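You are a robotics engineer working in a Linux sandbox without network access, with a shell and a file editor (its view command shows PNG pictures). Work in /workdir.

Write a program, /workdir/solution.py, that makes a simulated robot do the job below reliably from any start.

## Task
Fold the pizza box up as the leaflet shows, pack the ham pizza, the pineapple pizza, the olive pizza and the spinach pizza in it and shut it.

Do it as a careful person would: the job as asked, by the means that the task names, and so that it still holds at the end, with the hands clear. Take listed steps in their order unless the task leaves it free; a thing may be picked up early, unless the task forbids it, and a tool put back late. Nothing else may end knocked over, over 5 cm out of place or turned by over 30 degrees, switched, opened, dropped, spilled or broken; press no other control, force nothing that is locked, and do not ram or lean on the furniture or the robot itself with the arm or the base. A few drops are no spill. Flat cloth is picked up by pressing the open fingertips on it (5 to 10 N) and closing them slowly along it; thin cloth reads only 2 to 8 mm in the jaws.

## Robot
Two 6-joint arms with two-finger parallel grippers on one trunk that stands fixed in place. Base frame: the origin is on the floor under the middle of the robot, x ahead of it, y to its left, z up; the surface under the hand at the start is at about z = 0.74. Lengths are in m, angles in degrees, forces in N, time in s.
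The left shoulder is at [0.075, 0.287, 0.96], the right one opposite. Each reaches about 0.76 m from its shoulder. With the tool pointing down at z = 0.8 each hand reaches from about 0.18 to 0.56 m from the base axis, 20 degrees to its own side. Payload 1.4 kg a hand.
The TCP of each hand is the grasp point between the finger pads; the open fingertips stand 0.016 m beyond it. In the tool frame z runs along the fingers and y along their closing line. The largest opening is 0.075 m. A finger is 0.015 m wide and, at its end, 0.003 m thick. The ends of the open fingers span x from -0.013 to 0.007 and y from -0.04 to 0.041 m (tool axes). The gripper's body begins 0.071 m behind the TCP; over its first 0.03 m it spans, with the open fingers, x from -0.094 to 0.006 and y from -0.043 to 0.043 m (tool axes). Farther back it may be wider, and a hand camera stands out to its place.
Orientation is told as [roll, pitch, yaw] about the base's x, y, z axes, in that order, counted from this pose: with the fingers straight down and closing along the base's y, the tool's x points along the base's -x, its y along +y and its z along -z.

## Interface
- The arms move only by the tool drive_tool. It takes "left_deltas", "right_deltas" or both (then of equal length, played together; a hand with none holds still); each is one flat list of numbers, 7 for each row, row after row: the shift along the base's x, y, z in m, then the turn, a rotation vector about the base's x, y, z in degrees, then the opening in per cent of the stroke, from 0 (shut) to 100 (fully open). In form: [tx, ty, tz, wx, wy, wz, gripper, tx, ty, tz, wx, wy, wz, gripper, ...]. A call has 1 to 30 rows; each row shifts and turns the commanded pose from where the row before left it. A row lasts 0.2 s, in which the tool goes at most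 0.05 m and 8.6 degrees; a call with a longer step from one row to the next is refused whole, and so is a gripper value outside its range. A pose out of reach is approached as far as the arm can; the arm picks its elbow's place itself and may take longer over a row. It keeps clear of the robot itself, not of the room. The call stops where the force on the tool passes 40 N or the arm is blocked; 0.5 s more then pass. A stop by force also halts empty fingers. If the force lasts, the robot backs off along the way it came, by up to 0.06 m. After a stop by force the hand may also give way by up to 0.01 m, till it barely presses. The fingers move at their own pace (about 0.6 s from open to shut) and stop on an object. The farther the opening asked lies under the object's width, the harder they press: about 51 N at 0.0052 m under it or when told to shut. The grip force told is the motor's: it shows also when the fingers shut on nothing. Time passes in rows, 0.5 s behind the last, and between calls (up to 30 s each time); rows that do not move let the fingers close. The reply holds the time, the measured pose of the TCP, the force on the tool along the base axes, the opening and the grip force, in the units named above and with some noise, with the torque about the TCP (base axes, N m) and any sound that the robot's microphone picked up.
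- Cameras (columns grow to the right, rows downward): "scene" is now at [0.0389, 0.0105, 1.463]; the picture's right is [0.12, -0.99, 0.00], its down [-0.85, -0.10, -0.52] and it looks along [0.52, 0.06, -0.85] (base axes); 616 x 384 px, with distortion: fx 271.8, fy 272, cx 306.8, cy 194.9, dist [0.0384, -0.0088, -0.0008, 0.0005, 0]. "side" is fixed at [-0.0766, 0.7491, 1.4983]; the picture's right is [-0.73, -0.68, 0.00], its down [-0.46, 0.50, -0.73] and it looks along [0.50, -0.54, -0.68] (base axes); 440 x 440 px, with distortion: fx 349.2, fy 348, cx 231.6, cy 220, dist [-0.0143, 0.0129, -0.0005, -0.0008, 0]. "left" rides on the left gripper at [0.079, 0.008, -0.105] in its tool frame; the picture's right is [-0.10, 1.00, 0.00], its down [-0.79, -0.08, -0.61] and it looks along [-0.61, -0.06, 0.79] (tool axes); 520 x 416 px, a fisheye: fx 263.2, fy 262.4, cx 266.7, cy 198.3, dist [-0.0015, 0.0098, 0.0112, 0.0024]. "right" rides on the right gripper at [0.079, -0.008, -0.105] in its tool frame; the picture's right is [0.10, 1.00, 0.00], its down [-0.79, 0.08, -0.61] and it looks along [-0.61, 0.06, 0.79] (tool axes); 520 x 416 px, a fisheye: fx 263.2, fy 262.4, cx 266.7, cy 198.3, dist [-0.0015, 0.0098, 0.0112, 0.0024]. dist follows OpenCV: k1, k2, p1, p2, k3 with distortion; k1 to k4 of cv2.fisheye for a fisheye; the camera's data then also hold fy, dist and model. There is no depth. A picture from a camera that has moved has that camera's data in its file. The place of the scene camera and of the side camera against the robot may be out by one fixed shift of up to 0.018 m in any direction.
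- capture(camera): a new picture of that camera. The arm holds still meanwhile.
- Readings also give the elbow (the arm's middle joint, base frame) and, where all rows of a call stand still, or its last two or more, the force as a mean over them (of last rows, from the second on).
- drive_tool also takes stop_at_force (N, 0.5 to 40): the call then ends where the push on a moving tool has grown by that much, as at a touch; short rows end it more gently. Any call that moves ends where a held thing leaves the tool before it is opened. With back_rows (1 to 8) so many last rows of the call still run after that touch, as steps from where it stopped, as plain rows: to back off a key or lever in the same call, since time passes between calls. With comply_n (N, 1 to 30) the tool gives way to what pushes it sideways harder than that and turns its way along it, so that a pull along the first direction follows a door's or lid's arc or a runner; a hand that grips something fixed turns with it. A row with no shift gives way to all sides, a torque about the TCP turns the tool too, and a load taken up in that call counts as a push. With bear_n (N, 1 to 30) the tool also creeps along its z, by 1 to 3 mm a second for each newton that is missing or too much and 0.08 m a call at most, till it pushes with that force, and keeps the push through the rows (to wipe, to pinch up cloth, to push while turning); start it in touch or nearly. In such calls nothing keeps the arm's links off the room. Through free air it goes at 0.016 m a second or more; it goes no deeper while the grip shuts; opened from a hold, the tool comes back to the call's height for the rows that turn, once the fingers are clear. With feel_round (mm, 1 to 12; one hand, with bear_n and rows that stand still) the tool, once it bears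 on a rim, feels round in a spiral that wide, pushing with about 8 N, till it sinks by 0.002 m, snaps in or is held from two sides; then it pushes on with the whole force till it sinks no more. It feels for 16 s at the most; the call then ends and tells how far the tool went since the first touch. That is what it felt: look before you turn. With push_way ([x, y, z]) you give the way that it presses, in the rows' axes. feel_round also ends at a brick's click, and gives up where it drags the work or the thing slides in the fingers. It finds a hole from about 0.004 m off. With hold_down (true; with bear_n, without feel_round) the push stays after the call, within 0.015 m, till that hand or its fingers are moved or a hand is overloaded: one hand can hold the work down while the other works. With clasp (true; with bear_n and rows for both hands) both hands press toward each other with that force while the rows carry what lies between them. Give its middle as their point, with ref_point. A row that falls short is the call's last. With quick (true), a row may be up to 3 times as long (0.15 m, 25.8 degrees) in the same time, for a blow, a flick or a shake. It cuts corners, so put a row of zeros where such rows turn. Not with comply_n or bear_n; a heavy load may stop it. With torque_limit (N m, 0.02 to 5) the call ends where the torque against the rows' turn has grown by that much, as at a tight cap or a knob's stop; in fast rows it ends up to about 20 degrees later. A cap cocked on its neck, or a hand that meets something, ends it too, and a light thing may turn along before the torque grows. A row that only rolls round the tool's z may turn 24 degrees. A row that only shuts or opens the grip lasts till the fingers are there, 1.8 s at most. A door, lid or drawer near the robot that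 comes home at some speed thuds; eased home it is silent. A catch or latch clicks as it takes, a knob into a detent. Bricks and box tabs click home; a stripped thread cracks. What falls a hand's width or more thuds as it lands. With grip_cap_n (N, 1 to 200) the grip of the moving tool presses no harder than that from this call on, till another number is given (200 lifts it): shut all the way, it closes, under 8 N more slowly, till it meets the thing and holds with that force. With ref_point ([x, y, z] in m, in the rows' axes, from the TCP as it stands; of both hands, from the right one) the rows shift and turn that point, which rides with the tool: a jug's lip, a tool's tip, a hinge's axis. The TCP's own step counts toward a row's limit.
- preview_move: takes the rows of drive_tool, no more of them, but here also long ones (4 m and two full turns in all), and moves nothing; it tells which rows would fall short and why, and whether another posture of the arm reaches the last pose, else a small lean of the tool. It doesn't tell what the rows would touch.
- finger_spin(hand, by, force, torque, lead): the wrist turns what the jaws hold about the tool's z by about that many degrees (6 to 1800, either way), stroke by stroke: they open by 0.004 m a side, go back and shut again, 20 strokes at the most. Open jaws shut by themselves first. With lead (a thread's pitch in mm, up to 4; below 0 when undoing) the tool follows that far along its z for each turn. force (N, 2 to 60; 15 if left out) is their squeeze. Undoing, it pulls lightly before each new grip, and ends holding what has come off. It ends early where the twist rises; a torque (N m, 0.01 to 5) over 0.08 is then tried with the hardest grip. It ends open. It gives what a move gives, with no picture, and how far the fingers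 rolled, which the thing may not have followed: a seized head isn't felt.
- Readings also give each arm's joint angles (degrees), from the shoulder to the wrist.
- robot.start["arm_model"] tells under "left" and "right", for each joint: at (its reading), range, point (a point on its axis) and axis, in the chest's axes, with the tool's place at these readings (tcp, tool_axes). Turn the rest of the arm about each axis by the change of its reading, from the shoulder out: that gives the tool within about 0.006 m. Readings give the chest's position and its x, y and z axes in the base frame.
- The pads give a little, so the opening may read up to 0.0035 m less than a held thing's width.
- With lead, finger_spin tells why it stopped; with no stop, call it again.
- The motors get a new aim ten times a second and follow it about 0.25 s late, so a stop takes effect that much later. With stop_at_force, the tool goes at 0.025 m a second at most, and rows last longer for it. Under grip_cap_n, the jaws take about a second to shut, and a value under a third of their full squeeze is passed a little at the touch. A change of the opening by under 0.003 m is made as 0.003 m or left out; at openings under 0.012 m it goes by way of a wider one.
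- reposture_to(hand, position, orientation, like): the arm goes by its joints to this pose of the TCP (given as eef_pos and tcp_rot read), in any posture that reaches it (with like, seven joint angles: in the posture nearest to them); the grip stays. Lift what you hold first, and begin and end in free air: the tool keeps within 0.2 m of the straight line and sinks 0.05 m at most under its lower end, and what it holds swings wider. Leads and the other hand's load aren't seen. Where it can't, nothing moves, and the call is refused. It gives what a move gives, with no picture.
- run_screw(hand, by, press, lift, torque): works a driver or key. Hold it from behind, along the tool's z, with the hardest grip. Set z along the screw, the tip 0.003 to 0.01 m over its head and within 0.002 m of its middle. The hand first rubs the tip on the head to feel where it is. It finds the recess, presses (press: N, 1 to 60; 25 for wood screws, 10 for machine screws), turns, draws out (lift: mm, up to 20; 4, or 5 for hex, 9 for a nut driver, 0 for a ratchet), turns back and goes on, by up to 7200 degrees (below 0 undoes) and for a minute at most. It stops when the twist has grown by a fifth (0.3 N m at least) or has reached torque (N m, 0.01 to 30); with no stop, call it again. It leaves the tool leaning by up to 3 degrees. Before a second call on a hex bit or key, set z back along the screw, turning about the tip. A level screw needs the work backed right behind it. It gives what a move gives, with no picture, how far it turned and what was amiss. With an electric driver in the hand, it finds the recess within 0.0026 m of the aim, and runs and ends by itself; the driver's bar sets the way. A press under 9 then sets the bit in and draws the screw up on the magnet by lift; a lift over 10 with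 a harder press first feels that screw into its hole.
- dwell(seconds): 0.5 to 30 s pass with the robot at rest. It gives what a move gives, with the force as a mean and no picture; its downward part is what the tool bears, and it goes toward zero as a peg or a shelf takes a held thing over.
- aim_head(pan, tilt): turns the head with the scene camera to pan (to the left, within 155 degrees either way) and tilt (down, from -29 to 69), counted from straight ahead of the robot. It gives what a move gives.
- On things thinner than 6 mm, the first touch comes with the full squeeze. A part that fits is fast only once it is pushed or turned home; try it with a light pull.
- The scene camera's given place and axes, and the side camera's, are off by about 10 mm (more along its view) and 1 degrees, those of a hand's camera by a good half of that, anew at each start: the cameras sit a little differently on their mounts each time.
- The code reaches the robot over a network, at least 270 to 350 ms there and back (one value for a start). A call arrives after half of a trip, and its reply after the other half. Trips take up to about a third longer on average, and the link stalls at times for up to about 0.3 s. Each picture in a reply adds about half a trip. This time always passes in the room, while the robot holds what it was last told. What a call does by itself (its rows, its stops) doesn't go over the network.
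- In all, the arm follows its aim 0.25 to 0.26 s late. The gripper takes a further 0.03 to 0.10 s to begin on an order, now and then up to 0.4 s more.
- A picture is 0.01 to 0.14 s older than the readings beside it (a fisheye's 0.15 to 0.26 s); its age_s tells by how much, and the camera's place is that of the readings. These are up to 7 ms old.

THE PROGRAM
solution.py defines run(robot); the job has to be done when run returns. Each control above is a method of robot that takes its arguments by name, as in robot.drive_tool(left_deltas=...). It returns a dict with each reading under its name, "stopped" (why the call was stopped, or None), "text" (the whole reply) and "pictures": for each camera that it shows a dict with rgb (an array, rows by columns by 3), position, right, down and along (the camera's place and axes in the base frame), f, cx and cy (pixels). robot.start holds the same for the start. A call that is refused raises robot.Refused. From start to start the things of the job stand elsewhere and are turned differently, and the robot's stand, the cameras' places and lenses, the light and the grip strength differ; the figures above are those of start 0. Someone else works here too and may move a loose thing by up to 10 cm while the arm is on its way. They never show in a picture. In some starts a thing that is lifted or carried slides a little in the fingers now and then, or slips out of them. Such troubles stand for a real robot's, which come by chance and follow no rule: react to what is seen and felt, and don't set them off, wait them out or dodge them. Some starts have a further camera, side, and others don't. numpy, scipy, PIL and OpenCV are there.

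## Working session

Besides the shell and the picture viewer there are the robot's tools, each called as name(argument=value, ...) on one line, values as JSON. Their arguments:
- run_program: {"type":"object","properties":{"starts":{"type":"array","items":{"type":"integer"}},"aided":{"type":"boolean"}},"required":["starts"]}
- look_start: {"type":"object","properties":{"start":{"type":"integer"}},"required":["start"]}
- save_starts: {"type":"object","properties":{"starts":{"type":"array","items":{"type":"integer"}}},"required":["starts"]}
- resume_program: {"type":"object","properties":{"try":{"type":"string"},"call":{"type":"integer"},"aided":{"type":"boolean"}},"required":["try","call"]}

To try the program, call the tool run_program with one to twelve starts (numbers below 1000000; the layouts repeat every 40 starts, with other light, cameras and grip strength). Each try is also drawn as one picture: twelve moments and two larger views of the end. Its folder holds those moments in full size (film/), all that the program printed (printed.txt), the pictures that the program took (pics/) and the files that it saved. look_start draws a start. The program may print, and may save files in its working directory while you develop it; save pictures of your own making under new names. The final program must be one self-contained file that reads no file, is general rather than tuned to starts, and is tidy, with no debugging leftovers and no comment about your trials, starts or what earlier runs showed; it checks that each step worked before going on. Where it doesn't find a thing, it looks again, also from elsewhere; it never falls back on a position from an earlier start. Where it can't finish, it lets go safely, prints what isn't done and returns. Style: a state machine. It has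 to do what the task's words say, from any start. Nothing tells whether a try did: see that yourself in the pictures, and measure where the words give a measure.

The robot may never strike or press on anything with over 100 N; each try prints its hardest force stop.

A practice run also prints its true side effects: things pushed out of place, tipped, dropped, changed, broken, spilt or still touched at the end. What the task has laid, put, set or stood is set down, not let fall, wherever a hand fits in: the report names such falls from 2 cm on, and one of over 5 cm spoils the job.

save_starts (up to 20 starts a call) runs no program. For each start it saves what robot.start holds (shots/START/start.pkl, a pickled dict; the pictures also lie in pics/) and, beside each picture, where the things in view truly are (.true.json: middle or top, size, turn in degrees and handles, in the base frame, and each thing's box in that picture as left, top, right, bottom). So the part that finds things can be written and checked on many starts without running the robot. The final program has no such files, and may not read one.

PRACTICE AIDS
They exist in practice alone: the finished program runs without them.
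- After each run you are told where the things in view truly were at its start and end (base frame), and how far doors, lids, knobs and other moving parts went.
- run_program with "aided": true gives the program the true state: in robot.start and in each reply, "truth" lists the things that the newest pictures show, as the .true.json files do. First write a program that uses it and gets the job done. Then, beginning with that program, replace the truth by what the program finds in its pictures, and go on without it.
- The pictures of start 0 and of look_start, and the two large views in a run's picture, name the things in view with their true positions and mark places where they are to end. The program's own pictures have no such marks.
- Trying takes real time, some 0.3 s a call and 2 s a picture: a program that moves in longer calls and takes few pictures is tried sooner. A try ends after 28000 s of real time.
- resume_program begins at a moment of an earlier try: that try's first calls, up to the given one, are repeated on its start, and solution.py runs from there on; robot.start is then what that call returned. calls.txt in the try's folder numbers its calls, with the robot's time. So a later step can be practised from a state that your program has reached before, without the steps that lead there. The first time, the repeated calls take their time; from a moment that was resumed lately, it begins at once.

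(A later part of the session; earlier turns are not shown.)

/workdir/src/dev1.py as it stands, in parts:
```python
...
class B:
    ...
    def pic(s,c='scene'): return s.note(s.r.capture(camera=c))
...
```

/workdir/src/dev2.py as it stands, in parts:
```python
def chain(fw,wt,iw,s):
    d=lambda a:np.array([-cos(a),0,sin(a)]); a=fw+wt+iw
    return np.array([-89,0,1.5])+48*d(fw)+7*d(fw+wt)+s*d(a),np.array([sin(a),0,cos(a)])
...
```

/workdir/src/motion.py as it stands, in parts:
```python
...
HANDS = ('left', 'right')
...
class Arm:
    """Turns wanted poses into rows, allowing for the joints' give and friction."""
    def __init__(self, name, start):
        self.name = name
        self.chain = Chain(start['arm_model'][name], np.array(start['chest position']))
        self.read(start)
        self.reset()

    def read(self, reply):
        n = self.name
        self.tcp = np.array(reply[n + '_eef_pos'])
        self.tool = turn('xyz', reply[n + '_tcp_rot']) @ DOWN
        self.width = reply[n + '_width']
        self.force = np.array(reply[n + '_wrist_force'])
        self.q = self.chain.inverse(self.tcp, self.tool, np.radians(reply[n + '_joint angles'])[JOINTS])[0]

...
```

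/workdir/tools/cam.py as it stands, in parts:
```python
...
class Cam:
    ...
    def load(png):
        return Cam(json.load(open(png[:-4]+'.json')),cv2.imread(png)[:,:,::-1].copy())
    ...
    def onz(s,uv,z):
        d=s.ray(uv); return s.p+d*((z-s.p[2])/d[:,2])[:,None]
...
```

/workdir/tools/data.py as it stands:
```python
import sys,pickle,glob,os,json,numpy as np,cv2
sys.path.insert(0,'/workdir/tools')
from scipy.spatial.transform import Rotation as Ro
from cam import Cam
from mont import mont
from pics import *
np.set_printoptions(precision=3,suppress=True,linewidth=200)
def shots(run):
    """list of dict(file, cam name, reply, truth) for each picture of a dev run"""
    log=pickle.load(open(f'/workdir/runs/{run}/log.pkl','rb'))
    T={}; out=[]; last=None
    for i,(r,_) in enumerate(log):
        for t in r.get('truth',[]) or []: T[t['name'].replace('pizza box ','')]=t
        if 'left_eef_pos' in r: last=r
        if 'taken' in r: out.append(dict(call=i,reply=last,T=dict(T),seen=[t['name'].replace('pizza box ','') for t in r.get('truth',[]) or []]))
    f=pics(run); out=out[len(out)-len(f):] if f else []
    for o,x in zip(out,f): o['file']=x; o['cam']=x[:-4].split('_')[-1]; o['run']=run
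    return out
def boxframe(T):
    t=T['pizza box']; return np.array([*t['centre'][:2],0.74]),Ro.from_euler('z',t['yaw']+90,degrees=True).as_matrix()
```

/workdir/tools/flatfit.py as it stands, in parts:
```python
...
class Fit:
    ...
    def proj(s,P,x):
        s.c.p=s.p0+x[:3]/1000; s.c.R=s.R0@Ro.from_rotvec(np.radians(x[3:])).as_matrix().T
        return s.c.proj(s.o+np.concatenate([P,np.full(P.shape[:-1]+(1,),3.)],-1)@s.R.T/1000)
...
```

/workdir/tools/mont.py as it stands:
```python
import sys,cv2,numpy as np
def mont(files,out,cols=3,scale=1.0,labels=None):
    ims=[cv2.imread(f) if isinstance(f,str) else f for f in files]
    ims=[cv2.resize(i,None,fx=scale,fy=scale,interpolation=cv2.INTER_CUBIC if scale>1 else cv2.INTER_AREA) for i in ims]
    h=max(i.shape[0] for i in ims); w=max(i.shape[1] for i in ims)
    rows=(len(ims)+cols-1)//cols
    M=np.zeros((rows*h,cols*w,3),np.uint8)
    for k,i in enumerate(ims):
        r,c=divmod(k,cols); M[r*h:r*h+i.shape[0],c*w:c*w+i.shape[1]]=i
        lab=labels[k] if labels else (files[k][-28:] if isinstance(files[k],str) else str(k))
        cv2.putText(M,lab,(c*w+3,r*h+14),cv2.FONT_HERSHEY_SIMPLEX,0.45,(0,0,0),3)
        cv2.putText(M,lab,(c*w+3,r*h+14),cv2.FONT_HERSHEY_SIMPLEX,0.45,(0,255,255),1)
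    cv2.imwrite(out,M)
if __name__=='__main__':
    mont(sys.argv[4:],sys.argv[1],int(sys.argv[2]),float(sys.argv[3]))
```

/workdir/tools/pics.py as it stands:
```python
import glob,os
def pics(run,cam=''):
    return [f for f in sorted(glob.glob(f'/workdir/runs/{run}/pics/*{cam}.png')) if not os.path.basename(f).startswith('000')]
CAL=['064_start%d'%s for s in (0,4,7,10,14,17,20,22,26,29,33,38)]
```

View /workdir/tmp/m.png

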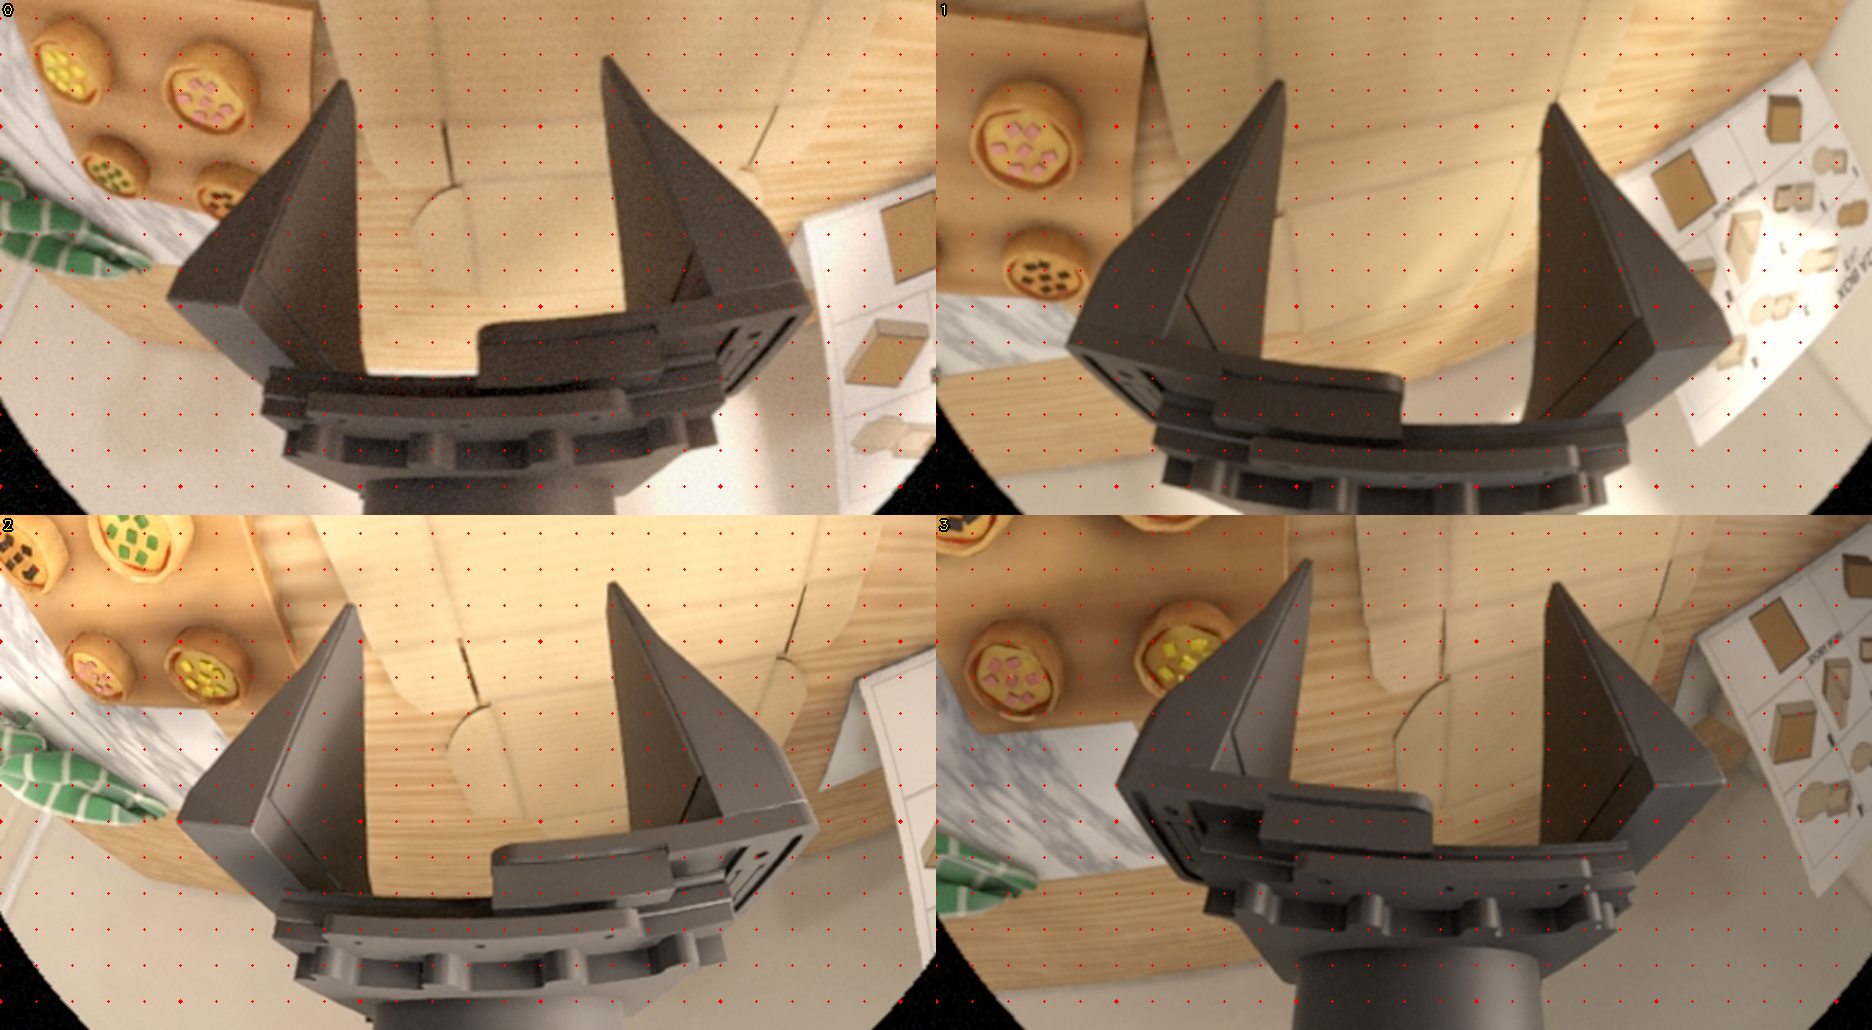

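```bash
cd /workdir; cat > tools/tips.py <<'E'
import sys; sys.path.insert(0,'tools')
from data import *
exec(open('src/motion.py').read())
def find_tip(rgb,guess):
    g=cv2.GaussianBlur(rgb.astype(np.float32),(0,0),0.8).mean(2)
    x,y=np.round(guess).astype(int); r=32
    patch=cv2.resize(g[y-r:y+r,x-r:x+r],None,fx=4,fy=4,interpolation=cv2.INTER_CUBIC)
    lo,hi=np.percentile(patch,[3,70])
    dark=cv2.morphologyEx((patch<(lo+hi)/2).astype(np.uint8),cv2.MORPH_OPEN,cv2.getStructuringElement(cv2.MORPH_ELLIPSE,(13,13)))
    n,lab=cv2.connectedComponents(dark)
    k=np.bincount(lab[-1],minlength=2)[1:].argmax()+1
    ys,xs=np.nonzero(lab==k)
    if len(ys)==0 or ys.min()==0: return np.array([np.nan,np.nan])
    top=ys.min()
    return (np.array([xs[ys<top+12].mean(),top-0.5])+0.5)/4-0.5+[x-r,y-r]
if __name__=='__main__':
  rows=[]
  for s in range(40):
    st=pickle.load(open(f'shots/{s}/start.pkl','rb'))
    for h in HANDS:
        a=Arm(h,st); c=Cam(st['pictures'][h])
        c.p=a.tool.T@(c.p-a.tcp); c.R=c.R@a.tool
        t=[find_tip(c.rgb,c.proj([0.004,sg*0.039,0.016])) for sg in (-1,1)]
        if np.isnan(t).any(): continue
        P=c.onz(t,0.016)*1000
        rows.append(np.r_[P[:,0].mean(),P[:,1].mean(),P[1,1]-P[0,1],P[1,0]-P[0,0],c.p*1000,1000*a.width,h=='left'])
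  rows=np.array(rows); print(len(rows)); print(rows[:10].round(1))
  for k in (0,1): r=rows[rows[:,-1]==k]; print(np.median(r,0).round(1),(1.48*np.median(np.abs(r-np.median(r,0)),0)).round(1))
  for run in CAL[:6]:
    for h in HANDS:
        T=[]
        for s in shots(run):
            if s['cam']!=h: continue
            a=Arm(h,pickle.load(open(f'runs/{run}/log.pkl','rb'))[0][0]); a.read(s['reply']); c=Cam.load(s['file'])
            c.p=a.tool.T@(c.p-a.tcp); c.R=c.R@a.tool
            T.append(np.ravel([find_tip(c.rgb,c.proj([0.004,sg*0.039,0.016])) for sg in (-1,1)]))
        T=np.array(T); m=np.nanmedian(T,0); print(run,h,m.round(1),np.nanmedian(np.abs(T-m),0).round(2),(np.abs(T-m).max(1)<1.5).sum(),len(T))
E
python3 tools/tips.py
```

```text
75
[[   6.4   -1.9   81.1    0.3   77.5    7.9 -104.6   74.9    1. ]
 [  -1.3   -0.2   87.7    0.4   79.1   -8.4 -105.2   74.9    0. ]
 [   7.8   -4.2   74.8    0.1   80.3    7.3 -104.5   74.9    1. ]
 [   5.2    3.1   82.3   -0.8   79.8   -7.3 -105.    74.9    0. ]
 [   2.5   -1.5   79.1    0.6   78.2    7.5 -104.5   74.9    1. ]
 [   8.6   -5.1   80.5    0.4   79.5   -8.  -104.9   74.9    0. ]
 [   9.3   -3.3   80.5   -0.2   80.5    7.7 -104.7   75.2    1. ]
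 [   6.5    1.7   79.5    0.3   79.8   -7.3 -105.3   75.2    0. ]
 [  12.8   -3.3   80.     0.6   78.5    7.  -104.3   75.1    1. ]
 [   3.5    3.    68.3   -4.5   79.4   -8.2 -104.7   75.1    0. ]]
[   6.4    0.4   78.8   -0.3   79.    -7.9 -105.    75.     0. ] [3.7 5.4 4.  0.9 0.6 0.6 0.1 0.1 0. ]
[   5.8    0.4   79.1   -0.1   79.1    7.9 -104.5   75.     1. ] [4.2 3.  3.7 0.6 1.3 1.4 0.2 0.  0. ]
064_start0 left [189.6 173.2 337.2 160.5] [0.04 0.25 0.05 0.  ] 13 15
064_start0 right [189.8 173.5 343.4 186. ] [0.1  0.25 0.08 0.  ] 10 12
064_start4 left [187.3 165.8 335.7 151.8] [0.16 0.25 0.07 0.25] 15 15
064_start4 right [195.7 171.9 332.9 182.8] [0.06 0.12 0.04 0.  ] 10 12
064_start7 left [206.9 170.2 344.6 160.8] [0.1  0.   0.05 0.  ] 14 15
064_start7 right [201.1 160.  338.  171.2] [0.11 0.12 0.12 0.  ] 9 12
064_start10 left [183.5 173.2 334.  161.2] [0.2  0.25 0.06 0.  ] 14 15
064_start10 right [184.9 171.  336.2 182.2] [0.05 0.12 0.12 0.  ] 10 12
064_start14 left [199.4 172.  337.  160. ] [0.11 0.   0.02 0.  ] 14 15
064_start14 right [206.8 177.8 341.4 187.8] [0.07 0.   0.05 0.25] 11 12
064_start17 left [194.  178.5 340.4 166.2] [0.31 0.25 0.05 0.25] 13 15
064_start17 right [205.4 153.6 344.7 166.8] [0.12 0.12 0.06 0.  ] 9 12
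```

```bash
mkdir -p /workdir/fin; cd /workdir; cat > fin/a_base.py <<'E'
"""Fold a pizza box from its flat blank, pack four pizzas in it and shut it.

Lengths are in mm, angles in degrees, forces in N. The box frame lies on the table under the middle
of the box's floor, with u toward the lid, v to the left and z up.
"""
from dataclasses import dataclass, field, replace

import cv2
import numpy as np
from scipy.ndimage import gaussian_filter1d
from scipy.spatial.transform import Rotation

HANDS = ('left', 'right')
TABLE = 740.0
OPEN = 75.0
UP = np.array([0.0, 0.0, 1.0])
DOWN = np.diag([-1.0, 1.0, -1.0])
DEGREE = np.pi / 180


def sin(degrees):
    return np.sin(degrees * DEGREE)


def cos(degrees):
    return np.cos(degrees * DEGREE)


def vec(*parts):
    return np.array(parts, float)


def unit(vectors):
    return vectors / (np.linalg.norm(vectors, axis=-1, keepdims=True) + 1e-9)


def rotation(degrees):
    return cv2.Rodrigues(np.asarray(degrees, float) * DEGREE)[0]


def turn_of(matrix):
    return Rotation.from_matrix(matrix).as_rotvec(degrees=True)


def yaw(degrees):
    return rotation((0, 0, degrees))


def pitch(degrees):
    return rotation((0, degrees, 0))


def lean(toward, degrees):
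    """The turn that tips the upright toward a level direction."""
    return rotation(vec(-toward[1], toward[0], 0) * degrees)


# ---------------------------------------------------------------- the arms

JOINTS = [0, 1, 3, 4, 5, 6]
STIFFNESS = vec(80, 80, 80, 10, 10, 10) * 1000 * DEGREE ** 2
FRICTION = vec(0.33, 1.05, 0.85, 0.55, 0.55, 0.55)
SAG = vec(-0.04, 0.08, -0.35, 0, 0, 0)


class Chain:
    """Kinematics of one arm."""

    def __init__(self, model, chest):
        self.rest = np.array(model['at'])[JOINTS]
        self.limits = np.array(model['range'], float)[JOINTS].T
        self.points = 1000 * (np.array(model['point'])[JOINTS] + chest)
        self.axes = unit(np.array(model['axis'])[JOINTS])
        self.tcp = 1000 * (np.array(model['tcp']) + chest)
        self.tool = Rotation.from_matrix(np.array(model['tool_axes']).T).as_matrix()

    def forward(self, joints, point=np.zeros(3)):
        """Place of a point of the tool, the tool's axes, and how both move with each joint."""
        turn, shift = np.eye(3), np.zeros(3)
        points, axes = np.empty((6, 3)), np.empty((6, 3))
        for i in range(6):
            points[i], axes[i] = turn @ self.points[i] + shift, turn @ self.axes[i]
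            turn = turn @ rotation(self.axes[i] * (joints[i] - self.rest[i]))
            shift = points[i] - turn @ self.points[i]
        tool = turn @ self.tool
        place = turn @ self.tcp + shift + tool @ point
        return place, tool, np.vstack([np.cross(axes, place - points).T * DEGREE, axes.T])

    def inverse(self, place, tool, joints, point=np.zeros(3), limits=None):
        """Joint angles for a pose, found from a guess, and by how much they miss it."""
        weight = vec(1, 1, 1, 1.75, 1.75, 1.75)
        for _ in range(30):
            at, axes, rates = self.forward(joints, point)
            error = np.r_[place - at, turn_of(tool @ axes.T)] * weight
            if np.linalg.norm(error) < 0.1:
                break
            rates = rates * weight[:, None]
            step = rates.T @ np.linalg.solve(rates @ rates.T + 0.006 * np.eye(6), error)
            joints = joints + step * min(1.0, 23 / np.abs(step).max())
            if limits is not None:
                joints = np.clip(joints, *limits)
        return joints, np.linalg.norm(error)
E
cat > fin/b_box.py <<'E'


# ---------------------------------------------------------------- the box

CARD = 3.0


def both_sides(name, parent, outline):
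    mirrored = [(u, -v) for u, v in outline]
    return {'left ' + name: (parent.format('left'), outline), 'right ' + name: (parent.format('right'), mirrored)}


# Each panel of the blank: the panel that it hangs on, and its outline, beginning with its hinge.
PANELS = {
    'floor': (None, [(-89, -94), (-89, 94), (89, 94), (89, -94)]),
    **both_sides('side', 'floor', [(-86, 94), (86, 94), (86, 142), (-86, 142)]),
    **both_sides('front ear', '{} side', [(-86, 140), (-86, 97), (-146, 97), (-146, 131), (-126, 140)]),
    **both_sides('back ear', '{} side', [(86, 140), (86, 97), (141, 97), (141, 131), (121, 140)]),
    'front wall': ('floor', [(-89, -95), (-89, 95), (-137, 95), (-137, -95)]),
    'wall top': ('front wall', [(-137, -91.5), (-137, 91.5), (-144.5, 91.5), (-144.5, -91.5)]),
    'inner wall': ('wall top', [(-144.5, -91), (-144.5, 91), (-191, 88), (-191, -88)]),
    'back wall': ('floor', [(89, -94.5), (89, 94.5), (137, 94.5), (137, -94.5)]),
    'lid': ('back wall', [(137, -90.5), (137, 90.5), (305, 90.5), (305, -90.5)]),
    **both_sides('wing', 'lid', [(297, 90.5), (143, 90.5), (152, 107), (168, 120), (186, 130), (283, 130)]),
    'flap': ('lid', [(305, -86.5), (305, 86.5), (345.5, 74), (345.5, -74)]),
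}
NAMES = list(PANELS)
SLOTS = [((-82.7, 35), (-82.7, 68)), ((-82.7, -35), (-82.7, -68))]
CUT, INSIDE, OUTSIDE, SLOT = range(4)


class Blank:
    """The panels as a hinged body, with the edges, creases and slots that pictures show of it."""

    def __init__(self):
        self.outlines = [np.array([(u, v, 0) for u, v in outline], float) for _, outline in PANELS.values()]
        self.parents = [NAMES.index(parent) if parent else 0 for parent, _ in PANELS.values()]
        self.outward = []
        for corners in self.outlines:
            normals = unit(np.cross(np.roll(corners, -1, 0) - corners, UP))
            self.outward.append(normals * np.sign(normals[0] @ (corners[0] - corners.mean(0))))
        self.carries = np.eye(len(NAMES), dtype=bool)
        for k in range(1, len(NAMES)):
            self.carries[k] |= self.carries[self.parents[k]]
        marks = [(0, SLOT, vec(*a, 0), vec(*b, 0), vec(1, 0, 0)) for a, b in SLOTS]
        for k, corners in enumerate(self.outlines[1:], 1):
            for i, (a, b) in enumerate(zip(corners, np.roll(corners, -1, 0))):
                pieces = round(np.linalg.norm(b - a) / 28)
                kinds = (INSIDE, OUTSIDE) if i == 0 else () if self.bears_hinge(k, (a + b) / 2) else (CUT,)
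                cuts = np.linspace(a, b, pieces + 1)
                marks += [(k, kind, *ends, self.outward[k][i]) for kind in kinds for ends in zip(cuts, cuts[1:])]
        self.panel, self.kind, starts, ends, self.across = map(np.array, zip(*marks))
        self.points = np.linspace(0.92 * starts + 0.08 * ends, 0.08 * starts + 0.92 * ends, 8, axis=1)

    def bears_hinge(self, k, point):
        return any(abs((point - self.outlines[j][0]) @ self.outward[j][0]) < 0.5
                   for j in range(1, len(NAMES)) if self.parents[j] == k)

    def pose(self, origin, axes, folds):
        """Turn and shift that take each panel from the blank to its place, and the hinges' points and axes."""
        turns, shifts, pivots, hinges = [axes], [origin + UP * CARD / 2], [], []
        for k in range(1, len(NAMES)):
            turn, shift = turns[self.parents[k]], shifts[self.parents[k]]
            hinge = np.cross(UP, self.outward[k][0])
            pivots.append(turn @ self.outlines[k][0] + shift)
            hinges.append(turn @ hinge)
            turns.append(turn @ rotation(hinge * folds[k - 1]))
            shifts.append(pivots[-1] - turns[-1] @ self.outlines[k][0])
        return np.array(turns), np.array(shifts), np.array(pivots), np.array(hinges)

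    def crossings(self, turns, shifts, eye, points):
        """For each panel, the share of the way from the eye to each point at which it is met, or infinity."""
        shares = []
        for turn, shift, corners, normals in zip(turns, shifts, self.outlines, self.outward):
            start, way = (eye - shift) @ turn, (points - eye) @ turn
            share = -start[2] / (way[..., 2] + 1e-9)
            inside = ((start + share[..., None] * way) @ normals.T < (corners * normals).sum(1) + 0.5).all(-1)
            shares.append(np.where(inside & (share > 0), share, np.inf))
        return np.array(shares)

    def marks(self, turns, shifts, eye):
        """Points along each mark, the way across it, whether the eye sees them, and how the mark looks."""
        turn, above = turns[self.panel], turns[np.array(self.parents)[self.panel], :, 2]
        points = np.einsum('mij,mkj->mki', turn, self.points) + shifts[self.panel, None]
        face, across, to_eye = turn[:, :, 2], np.einsum('mij,mj->mi', turn, self.across), eye - points.mean(1)
        bend = (face * above).sum(1)
        corner = (face + above) / np.maximum(1 + bend, 0.6)[:, None]
        near_face = face * (np.sign((face * to_eye).sum(1)) * ((across * to_eye).sum(1) < 0))[:, None]
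        kind = self.kind[:, None]
        points += CARD / 2 * np.select([kind == CUT, kind == INSIDE, kind == OUTSIDE], [near_face, corner, -corner], 0.5 * face)[:, None]
        shares = self.crossings(turns, shifts, eye, points)
        own = np.nonzero(self.kind == CUT)[0]
        shares[self.panel[own], own] = np.inf
        seen = shares.min(0) > 0.998
        seen[(self.kind == OUTSIDE) & (bend > 0.8) & (face[:, 2] > 0.5)] = False
        alone = np.isinf(self.crossings(turns, shifts, eye, points.mean(1) + 6 * across).min(0))
        on_wood = (self.kind == CUT) & alone & (np.abs(face[:, 2]) > 0.7)
        faint = (self.kind == INSIDE) & (bend > 0.9)
        return points, across, seen, on_wood, faint


BLANK = Blank()
E
cat > fin/c_vision.py <<'E'


# ---------------------------------------------------------------- pictures

PLATFORM = (165.0, 880.0)
FINGERTIPS = np.array([(6, -39.5, 16), (6, 39.5, 16)], float)
FINGER_SHADE = np.array([(-0.06, -0.03), (0.04, -0.05), (0.6, 0.6), (0.79, 0.75), (0.79, 2), (-0.6, 2), (-0.6, 0.92), (-0.06, 0.92)])


class Picture:
    """One picture with its lens, its light and its hue, which tells card from wood."""

    def __init__(self, name, data, arm=None):
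        self.name, self.rgb = name, np.asarray(data['rgb'])
        self.fisheye, self.lens = data['model'] == 'fisheye', np.array(data['dist'], float)
        self.matrix = np.array([(data['f'], 0, data['cx']), (0, data['fy'], data['cy']), (0, 0, 1)], float)
        self.eye = 1000 * np.array(data['position'])
        self.axes = Rotation.from_matrix(np.array([data['right'], data['down'], data['along']]).T).as_matrix()
        self.arm, self.joints = arm, arm and arm.read_joints
        tcp, tool = arm.chain.forward(self.joints)[:2] if arm else (np.zeros(3), np.eye(3))
        self.mount = (self.eye - tcp) @ tool, tool.T @ self.axes
        self.colour = np.log(cv2.GaussianBlur(self.rgb.astype(np.float32), (0, 0), 0.7) + 4)
        self.light, self.hue = self.colour.mean(2), self.colour @ np.float32([1, -1.35, 0.35])
        self.clear = np.ones(self.light.shape, np.float32)

    def project(self, points):
        x, y, z = np.moveaxis((points - self.eye) @ self.axes, -1, 0)
        k = self.lens
        if self.fisheye:
            off = np.hypot(x, y) + 1e-9
            angle = np.minimum(np.arctan2(off, z), 1.6)
            scale = angle * np.polyval([*k[3::-1], 1], angle ** 2) / off
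            flat = np.stack([x * scale, y * scale], -1)
        else:
            a, b = x / np.maximum(z, 1), y / np.maximum(z, 1)
            square = np.minimum(a * a + b * b, 3)
            scale = np.polyval([k[4], k[1], k[0], 1], square) + 2 * k[2] * b + 2 * k[3] * a
            flat = np.stack([a * scale + k[3] * square, b * scale + k[2] * square], -1)
        return flat * self.matrix.diagonal()[:2] + self.matrix[:2, 2]

    def rates(self, points):
        """How far points move in the picture for each mm along x, y and z."""
        return np.swapaxes(self.project(points[:, None] + np.eye(3)) - self.project(points)[:, None], 1, 2)

    @staticmethod
    def sample(layer, pixels):
        flat = pixels.reshape(len(pixels), -1, 2).astype(np.float32)
        return cv2.remap(layer, flat, None, cv2.INTER_LINEAR).reshape(pixels.shape[:-1] + layer.shape[2:])

    def shade_fingers(self, tips):
        along = tips[1] - tips[0]
        down = vec(-along[1], along[0])
        self.clear[:] = 1
        for tip, outward in zip(tips, (-along, along)):
            cv2.fillPoly(self.clear, [np.int32(tip + FINGER_SHADE @ [outward, down])], 0)

    def fingertip(self, guess):
        """The top of the dark finger near a pixel, or None."""
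        corner = np.int32(guess) - 32
        patch = np.exp(self.light[corner[1]:corner[1] + 64, corner[0]:corner[0] + 64])
        patch = cv2.resize(patch, None, fx=4, fy=4, interpolation=cv2.INTER_CUBIC)
        dark, bright = np.percentile(patch, [3, 70])
        disc = cv2.getStructuringElement(cv2.MORPH_ELLIPSE, (13, 13))
        labels = cv2.connectedComponents(cv2.morphologyEx(np.uint8(patch < (dark + bright) / 2), cv2.MORPH_OPEN, disc))[1]
        rows, columns = np.nonzero(labels == np.bincount(labels[-1], minlength=2)[1:].argmax() + 1)
        if dark > 0.7 * bright or len(rows) == 0 or rows[0] == 0:
            return None
        return corner + vec(columns[rows < rows[0] + 12].mean() + 0.5, rows[0]) / 4 - 0.5

    def lines(self, pixels, normals, weights, scale, on_wood, faint, reach):
        """Offsets and strengths of the four best lines that run beside each mark."""
        steps = np.arange(-reach - 5, reach + 5.1, 0.5)
        grid = pixels[:, :, None] + steps[:, None] * normals[:, None, None]
        weights = weights[:, :, None] / weights.sum(1)[:, None, None]
        light, hue, clear = ((self.sample(layer, grid) * weights).sum(1) for layer in (self.light, self.hue, self.clear))

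        def slope(profile, width, order):
            return gaussian_filter1d(profile, 2 * width, order=order) * (2 * width) ** order

        sharp = np.maximum(np.abs(slope(light, 1, 1)) / 0.03, slope(light, 1.2, 2) / 0.018)
        soft = np.where(scale[:, None] > 0.8, slope(light, 2.2, 2), slope(light, 1.3, 2)) / 0.007
        wood = np.maximum(slope(hue, 1.5, 1), 0) / 0.008 + 0.4 * np.minimum(sharp, 2)
        response = np.select([faint[:, None], on_wood[:, None]], [soft, wood], sharp)
        usable = cv2.erode(np.uint8(clear > 0.99), np.ones((1, 11), np.uint8))[:, 10:-10] > 0
        before, here, after = response[:, 9:-11], response[:, 10:-10], response[:, 11:-9]
        peaks = np.where(usable & (here > before) & (here >= after), np.maximum(here, 0), 0)
        places = steps[10:-10] + 0.25 * (before - after) / np.minimum(before - 2 * here + after, -1e-6)
        best = np.argsort(-peaks)[:, :4]
        strength = peaks ** 2 / (1 + peaks ** 2)
        return np.take_along_axis(places, best, 1), np.take_along_axis(strength, best, 1), strength.sum(1) / (2 * reach)


def match(rows, offsets, strengths, noise, weights, mean, spread):
    """Beam search for the choice of lines that agrees best with one state; gives its score, mean and spread."""
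    scores, means, spreads = np.zeros(1), mean[None], spread[None]
    for i in np.argsort(-strengths[:, 0] * weights):
        gain = spreads @ rows[i]
        variance = gain @ rows[i] + noise[i] ** 2
        misses = offsets[i] - (means @ rows[i])[:, None]
        odds = strengths[i] * np.exp(-0.5 * misses ** 2 / variance[:, None]) / np.sqrt(2 * np.pi * variance[:, None])
        gains = np.log(np.c_[odds + 1e-9, np.full(len(odds), 0.4)])
        settled = variance < 3 * noise[i] ** 2
        gains[settled[:, None] & (gains < gains.max(1, keepdims=True))] = -np.inf
        totals = (scores[:, None] + weights[i] * gains).ravel()
        keep = np.argsort(-totals)[:60]
        keep = keep[totals[keep] > totals[keep[0]] - 12]
        old, line = np.divmod(keep, gains.shape[1])
        share = (line < odds.shape[1]) / variance[old]
        scores = totals[keep]
        means = means[old] + gain[old] * (share * misses[old, np.minimum(line, odds.shape[1] - 1)])[:, None]
        spreads = spreads[old] - share[:, None, None] * gain[old, :, None] * gain[old, None, :]
    return scores[0], means[0], spreads[0]


# ---------------------------------------------------------------- what is known

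BOX, FOLDS, SHAKE = np.arange(3), np.arange(3, 17), np.arange(17, 23)
MOUNT = {'scene': np.arange(23, 29), 'left': np.arange(29, 35), 'right': np.arange(35, 41)}
OFFSET = {'left': np.arange(41, 47), 'right': np.arange(47, 53)}
DOUBT = vec(30, 30, 5, *[1] * 14, 1.5, 1.5, 1.5, 0.4, 0.4, 0.4, 15, 15, 18, 1.2, 1.2, 1.2,
            *[5, 5, 7, 0.7, 0.7, 0.7] * 2, *[1, 1.5, 2, 2.5, 2, 2] * 2)


@dataclass
class Fit:
    score: float
    state: np.ndarray
    spread: np.ndarray
    found: np.ndarray
    sought: np.ndarray

    def share(self, *panels):
        """The share of the marks in view that were found, of these panels or of all."""
        chosen = [NAMES.index(name) for name in panels] or slice(None)
        return self.found[chosen].sum() / max(self.sought[chosen].sum(), 2.0)


class Belief:
    """Kalman filter over the box's place and folds, the cameras' mounts and the offsets of the joints."""

    def __init__(self):
        self.state, self.spread = np.zeros(len(DOUBT)), np.diag(DOUBT ** 2)

    def __getitem__(self, panel):
        return self.state[FOLDS[NAMES.index(panel) - 1]]

    def frame(self, state=None):
        x, y, heading = (self.state if state is None else state)[BOX]
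        return vec(x, y, TABLE), yaw(heading)

    def reset(self, entries, values, doubt):
        self.state[entries] = values
        self.spread[entries], self.spread[:, entries] = 0, 0
        self.spread[entries, entries] = np.square(doubt)

    def expect(self, panel, angle, doubt):
        self.reset(FOLDS[[NAMES.index(panel) - 1]], angle, doubt)

    def loosen(self, entries, doubt):
        self.spread[entries, entries] += np.square(doubt)

    def place(self, picture, state=None):
        """Put the camera where the state has it; gives, for each entry, the turn and shift of the view."""
        state = self.state if state is None else state
        turns, shifts = np.zeros((len(state), 3)), np.zeros((len(state), 3))
        mount, tcp, tool = MOUNT[picture.name], np.zeros(3), np.eye(3)
        if picture.arm:
            offset = OFFSET[picture.name]
            tcp, tool, rates = picture.arm.chain.forward(picture.joints + state[offset])
            tcp, tool = tcp + state[SHAKE[:3]], rotation(state[SHAKE[3:]]) @ tool
            turns[offset], turns[SHAKE[3:]] = rates[3:].T * DEGREE, np.eye(3) * DEGREE
            shifts[offset], shifts[SHAKE[:3]] = rates[:3].T, np.eye(3)
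            shifts -= np.cross(turns, tcp)
        picture.eye = tcp + tool @ (picture.mount[0] + state[mount[:3]])
        picture.axes = tool @ rotation(state[mount[3:]]) @ picture.mount[1]
        turns[mount[3:]] = tool.T * DEGREE
        shifts[mount] = np.r_[tool.T, -np.cross(turns[mount[3:]], picture.eye)]
        picture.tips = tcp + FINGERTIPS @ tool.T
        return -turns, -shifts

    def correct(self, rows, misses, noise):
        gain = np.linalg.solve(rows @ self.spread @ rows.T + noise ** 2 * np.eye(len(rows)), rows @ self.spread).T
        self.state = self.state + gain @ misses
        self.spread = self.spread - gain @ rows @ self.spread

    def sight_fingertips(self, pictures):
        """Learn how a hand's camera sits from where its pictures show the open fingertips."""
        picture, mount = pictures[0], MOUNT[pictures[0].name]
        self.place(picture)
        guesses = picture.project(picture.tips)
        seen = [[tip for tip in (each.fingertip(guess) for each in pictures) if tip is not None] for guess in guesses]
        if not all(seen):
            return False
        turns, shifts = self.place(picture)
        rows = np.zeros((2, 2, len(self.state)))
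        for row, tip, rates in zip(rows, picture.tips, picture.rates(picture.tips)):
            row[:, mount] = rates @ (shifts[mount] + np.cross(turns[mount], tip)).T
        self.correct(rows.reshape(4, -1), np.ravel([np.median(tips, 0) for tips in seen] - guesses), 0.7)
        return True

    def measure(self, picture, state, reach):
        """The marks that a state puts in view: how they move with the state, and the lines beside them."""
        turns, shifts = self.place(picture, state)
        origin, axes = self.frame(state)
        panel_turns, panel_shifts, pivots, hinges = BLANK.pose(origin, axes, state[FOLDS])
        turns[BOX[2]], turns[FOLDS] = UP * DEGREE, hinges * DEGREE
        shifts[BOX], shifts[FOLDS] = [(1, 0, 0), (0, 1, 0), np.cross(origin, UP) * DEGREE], np.cross(pivots, hinges) * DEGREE
        points, across, seen, on_wood, faint = BLANK.marks(panel_turns, panel_shifts, picture.eye)
        if picture.arm:
            picture.shade_fingers(picture.project(picture.tips))
        pixels = picture.project(points)
        rise = (PLATFORM[1] - points[..., 2]) / (picture.eye[2] - points[..., 2])
        seen &= (picture.sample(picture.clear, pixels) > 0.99) & (points[..., 0] + np.clip(rise, 0, 1) * (picture.eye[0] - points[..., 0]) > PLATFORM[0])
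        along = pixels[:, -1] - pixels[:, 0]
        length = np.linalg.norm(along, axis=1) * seen.mean(1)
        use = (seen.sum(1) >= 4) & (length > 4)
        if use.sum() < 6:
            return None
        points, pixels, seen, length, along, panel = points[use], pixels[use], seen[use], length[use], unit(along[use]), BLANK.panel[use]
        middles = (points * seen[..., None]).sum(1) / seen.sum(1)[:, None]
        normals = along[:, ::-1] * (1, -1)
        pulls = np.einsum('mi,mij->mj', normals, picture.rates(middles))
        outward = np.where((pulls * across[use]).sum(1) < 0, -1, 1)[:, None]
        normals, pulls = normals * outward, pulls * outward
        rows = pulls @ shifts.T + np.cross(middles, pulls) @ turns.T
        rows[:, FOLDS] *= BLANK.carries[panel, 1:]
        scale = np.linalg.norm(pulls, axis=1)
        offsets, strengths, clutter = picture.lines(pixels, normals, seen, scale, on_wood[use], faint[use], reach)
        apart = picture.project(middles) - picture.project(middles)[:, None]
        twins = (np.abs((apart * normals[:, None]).sum(2)) < 3) & (np.abs((apart * along[:, None]).sum(2)) < 0.6 * length[:, None]) & (np.abs(along @ along.T) > 0.9)
        weights = np.minimum(length / 14, 1) / np.maximum(twins.sum(1), 1)
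        return panel, rows, offsets, strengths, np.hypot(0.5, 0.8 * scale), weights, clutter

    def fit(self, picture, guess=None):
        """The state that explains a picture best, sought near a guess."""
        prior = self.state if guess is None else guess
        state, reach = prior, 8
        marks = self.measure(picture, state, reach)
        if marks:
            reach = int(np.clip(2.2 * np.sqrt(np.percentile(((marks[1] @ self.spread) * marks[1]).sum(1), 90)), 8, 36))
        for reach in ([reach] if reach < 12 else [reach, 8]) + [8]:
            marks = self.measure(picture, state, reach)
            if not marks:
                return Fit(-np.inf, prior, self.spread, np.zeros(len(NAMES)), np.zeros(len(NAMES)))
            panel, rows, offsets, strengths, noise, weights, clutter = marks
            odds = strengths / (clutter[:, None] + 0.02)
            score, change, spread = match(rows, offsets, odds, noise, weights, prior - state, self.spread)
            state = state + change
        hits = (strengths * (np.abs(offsets - (rows @ change)[:, None]) < 2 * noise[:, None])).max(1)
        return Fit(score, state, spread, *(np.bincount(panel, each, len(NAMES)) for each in (weights * np.minimum(hits / 0.5, 1), weights)))

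    def accept(self, fit):
        self.state, self.spread = fit.state.copy(), (fit.spread + fit.spread.T) / 2
        self.reset(SHAKE, 0, DOUBT[SHAKE])
E
cat > tools/vis.py <<'E'
import sys; sys.path.insert(0,'/workdir/tools')
from data import *
import types
for f in ('a_base','b_box','c_vision'): exec(compile(open(f'/workdir/fin/{f}.py').read(),f,'exec'))
TN={'left lid wing':'left wing','right lid wing':'right wing','lid flap':'flap'}
def truth_state(T):
    t=T['pizza box']; T={TN.get(k,k):v for k,v in T.items()}
    return np.r_[1000*np.array(t['centre'][:2]),(t['yaw']+90+180)%360-180,[T[n]['now'] if n in T else 0 for n in NAMES[1:]]]
def chains(run):
    st=pickle.load(open(f'/workdir/runs/{run}/log.pkl','rb'))[0][0]
    return {h:Chain(st['arm_model'][h],np.array(st['chest position'])) for h in HANDS}
def picture(s,ch):
    d=json.load(open(s['file'][:-4]+'.json')); d['rgb']=cv2.imread(s['file'])[:,:,::-1].copy(); h=s['cam']; arm=None
    if h in HANDS:
        r=s['reply']; tool=Rotation.from_euler('xyz',r[h+'_tcp_rot'],degrees=True).as_matrix()@DOWN
        arm=types.SimpleNamespace(chain=ch[h],read_joints=ch[h].inverse(1000*np.array(r[h+'_eef_pos']),tool,np.array(r[h+'_joint angles'])[JOINTS])[0])
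    return Picture(h,d,arm)
def draw(b,pic,state,scale=1.5,gamma=1):
    m=b.measure(pic,state,8); o,A=b.frame(state); t,s,_,_=BLANK.pose(o,A,state[FOLDS]); P,ac,seen,wood,faint=BLANK.marks(t,s,pic.eye)
    im=(pic.rgb[:,:,::-1]*(0.7+0.3*pic.clear[...,None])).astype(np.uint8); im=cv2.resize(im,None,fx=scale,fy=scale,interpolation=cv2.INTER_CUBIC)
    uv=(pic.project(P)+0.5)*scale-0.5
    for i in range(len(P)):
        for k in range(0,8,3):
            if seen[i,k]: cv2.circle(im,tuple(np.int32(np.clip(uv[i,k],-1e3,1e4)*4)),3,(255,0,0) if wood[i] else (0,160,0) if faint[i] else (255,0,255),-1,cv2.LINE_AA,2)
    return im
E
cat > tools/t1.py <<'E'
from vis import *
import time
runs=CAL[int(sys.argv[1]):int(sys.argv[2])]; ims=[]; log=[]
for run in runs:
    S=shots(run); ch=chains(run); b=Belief(); tr=truth_state(S[0]['T']); b.reset(BOX,tr[:3],[.3,.3,.3])
    P=[picture(s,ch) for s in S]
    for h in HANDS: b.sight_fingertips([p for k,p in enumerate(P) if p.name==h and k>2][:5])
    print(run)
    for k,(s,p) in enumerate(zip(S,P)):
        if k in (1,2) or k>24: continue
        t=time.time(); b.place(p); tip0=p.tips.mean(0); ax0=p.axes.copy(); f=b.fit(p); t=time.time()-t
        b.place(p,f.state)
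        if len(runs)<3: print(k,p.name,'%.0f %.2f n=%.0f'%(f.score,f.share(),f.sought.sum()),'inn',(p.tips.mean(0)-tip0).round(1),turn_of(p.axes@ax0.T).round(1),'%.2fs'%t)
        log.append((run,k,p.name,f.share(),p.tips.mean(0)-tip0,turn_of(p.axes@ax0.T)))
        if k in (0,3,11,17): ims.append(draw(b,p,f.state))
        if f.share()>0.4: b.accept(f)
    for h in HANDS: print(h,b.state[OFFSET[h]].round(1),b.state[MOUNT[h]].round(1),'shares',np.round([l[3] for l in log if l[0]==run and l[2]==h],2))
mont(ims[:8],'tmp/m.png',2,1)
for h in HANDS:
    e=np.array([np.r_[l[4],l[5]] for l in log if l[2]==h and l[1] not in (3,4,5,17,18)]); print(h,'rms innov',np.sqrt((e**2).mean(0)).round(1),np.abs(e).max(0).round(1))
E
python3 tools/t1.py 0 2
```

```text
064_start0
0 scene 96 0.97 n=63 inn [0. 0. 0.] [-0.6  0.5  0.6] 0.40s
3 left 100 0.92 n=107 inn [ 0.8 -0.8  1. ] [-0.3 -0.6  0.9] 0.36s
4 left 90 0.90 n=102 inn [-1.7 -0.4  0.7] [ 0.3  0.1 -0.3] 0.24s
5 left 79 0.94 n=84 inn [-0.1  2.  -0.8] [ 0.2  0.1 -0.1] 0.20s
6 left 79 0.91 n=87 inn [-1.3 -0.8 -0. ] [-0.6  0.4 -0.4] 0.20s
7 left 76 0.89 n=86 inn [ 1.4  0.8 -1.3] [ 0.2 -0.4  0.2] 0.19s
8 left 81 0.90 n=93 inn [-0.5 -0.1 -0.1] [-0.2 -0.1 -0.4] 0.17s
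9 left 54 0.86 n=63 inn [ 0.   1.8 -1.1] [ 0.7 -1.   0.1] 0.13s
10 left 55 0.91 n=62 inn [-1.   0.2  1.2] [-0.3  0.   0.2] 0.15s
11 left 58 0.89 n=62 inn [-0.3  2.5 -1.1] [ 0.3  0.1 -0.1] 0.16s
12 left 70 0.90 n=70 inn [ 0.2  1.  -0.7] [-0.1 -0.2  0.7] 0.17s
13 left 68 0.88 n=70 inn [-1.  -0.2 -0.3] [ 0.2 -0.2 -0.2] 0.12s
14 left 69 0.97 n=63 inn [-1.6  1.8  1. ] [ 0.1  0.1 -0.1] 0.11s
15 left 85 0.90 n=87 inn [-2.6  0.3  0.6] [ 0.2 -0.3 -0.4] 0.16s
16 left 95 0.90 n=104 inn [-1.9  0.5  0.5] [ 0.  -0.3 -0. ] 0.25s
17 right 129 0.93 n=118 inn [-2.7  1.  -0.8] [ 1.1 -1.6 -1.4] 0.39s
18 right 85 0.90 n=97 inn [-0.6  0.8 -1.5] [ 0.2 -0.5  0.4] 0.22s
19 right 100 0.94 n=104 inn [ 1.2 -2.   0.1] [ 0.7 -0.   0.1] 0.19s
20 right 79 0.92 n=83 inn [-1.2  1.6 -0.6] [0.7 0.4 0.6] 0.17s
21 right 66 0.88 n=71 inn [-0.1  0.1 -0.1] [ 0.5 -0.6  0.3] 0.15s
22 right 76 0.88 n=85 inn [1.9 2.1 1.2] [-0.1 -0.6 -0.3] 0.18s
23 right 53 0.83 n=67 inn [0.4 2.6 1.5] [-0.  -0.4  0.1] 0.10s
24 right 96 0.88 n=93 inn [-1.8  0.7  1.5] [ 0.3 -0.   0.4] 0.15s
left [ 0.4 -0.6  0.8 -0.7  1.1  1.1] [-1.6  0.9  4.3  0.4 -1.1 -0.1] shares [0.92 0.9  0.94 0.91 0.89 0.9  0.86 0.91 0.89 0.9  0.88 0.97 0.9  0.9 ]
right [ 0.6 -1.1  2.2 -2.3  0.9  1. ] [-0.2  0.9 12.4  0.2 -0.6  0.2] shares [0.93 0.9  0.94 0.92 0.88 0.88 0.83 0.88]
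064_start4
0 scene 118 1.00 n=76 inn [0. 0. 0.] [ 1.2 -0.4  0.4] 0.66s
3 left 116 0.97 n=103 inn [3.5 4.6 2.3] [ 2.9 -0.4  1.4] 0.35s
4 left 99 0.93 n=102 inn [-2.5  0.  -0.5] [0.7 0.5 0.1] 0.24s
5 left 81 0.95 n=84 inn [ 0.2  4.4 -2.5] [0.2 0.1 0.3] 0.20s
6 left 78 0.91 n=81 inn [-1.9 -1.3 -0.5] [ 0.   0.4 -0.5] 0.17s
7 left 72 0.89 n=83 inn [ 2.5 -0.7  1.8] [-0.  -0.5  0.5] 0.14s
8 left 67 0.91 n=74 inn [ 0.2 -1.9  0.9] [ 0.6  0.1 -0.3] 0.15s
9 left 67 0.91 n=65 inn [2.5 2.8 0.7] [ 0.8 -0.8  0.2] 0.12s
10 left 64 0.93 n=64 inn [-0.6 -0.6  0.5] [0.2 0.5 0.1] 0.16s
11 left 47 0.90 n=51 inn [1.6 2.6 1.1] [ 0.5 -0.  -0.3] 0.11s
12 left 81 1.00 n=65 inn [3.3 0.7 1.9] [ 0.2 -0.3  0.3] 0.11s
13 left 56 0.87 n=60 inn [-2.  -0.8 -1.3] [ 0.3  0.2 -0.1] 0.09s
14 left 75 0.95 n=65 inn [-0.3  0.6  1.3] [0.2 0.  0.1] 0.09s
15 left 82 0.86 n=88 inn [-1.4  2.3 -0.4] [ 0.5  0.1 -0.1] 0.12s
16 left 82 0.92 n=91 inn [-0.4  1.  -1.2] [0.3 0.1 0. ] 0.18s
17 right 128 0.95 n=111 inn [ 3.6 -6.9 -1.6] [-1.7  0.5  2. ] 0.37s
18 right 84 0.90 n=98 inn [-0.4  0.6 -0.3] [-0.1  0.5  0.4] 0.22s
19 right 106 0.96 n=107 inn [ 1.1 -0.5 -0.4] [-0.2  0.2  0.1] 0.23s
20 right 90 0.92 n=97 inn [ 0.1  2.3 -0.4] [ 0.1 -0.1  0.7] 0.16s
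21 right 58 0.90 n=64 inn [ 0.1  2.  -0.7] [-0.5  0.2  0.4] 0.10s
22 right 67 0.88 n=82 inn [ 0.2 -3.6 -2.9] [-0.4  0.7 -0.2] 0.16s
23 right 57 0.92 n=66 inn [-0.6 -0.9 -1.5] [0.1 0.5 0.1] 0.09s
24 right 107 0.94 n=97 inn [-1.1  2.2 -0.3] [0.4 0.1 0.6] 0.11s
left [ 0.3  1.3 -1.7  2.2  3.1  1.6] [-6.8  1.3  2.6 -0.2 -0.5  0.2] shares [0.97 0.93 0.95 0.91 0.89 0.91 0.91 0.93 0.9  1.   0.87 0.95 0.86 0.92]
right [-0.4  1.2 -1.   1.6  0.7 -2. ] [ 6.1 -1.3 -3.1 -0.4  0.1 -0.5] shares [0.95 0.9  0.96 0.92 0.9  0.88 0.92 0.94]
left rms innov [1.6 1.4 1.  0.4 0.4 0.3] [3.3 2.8 1.9 0.8 1.  0.7]
right rms innov [1.  2.  1.2 0.4 0.4 0.4] [1.9 3.6 2.9 0.7 0.7 0.7]
```

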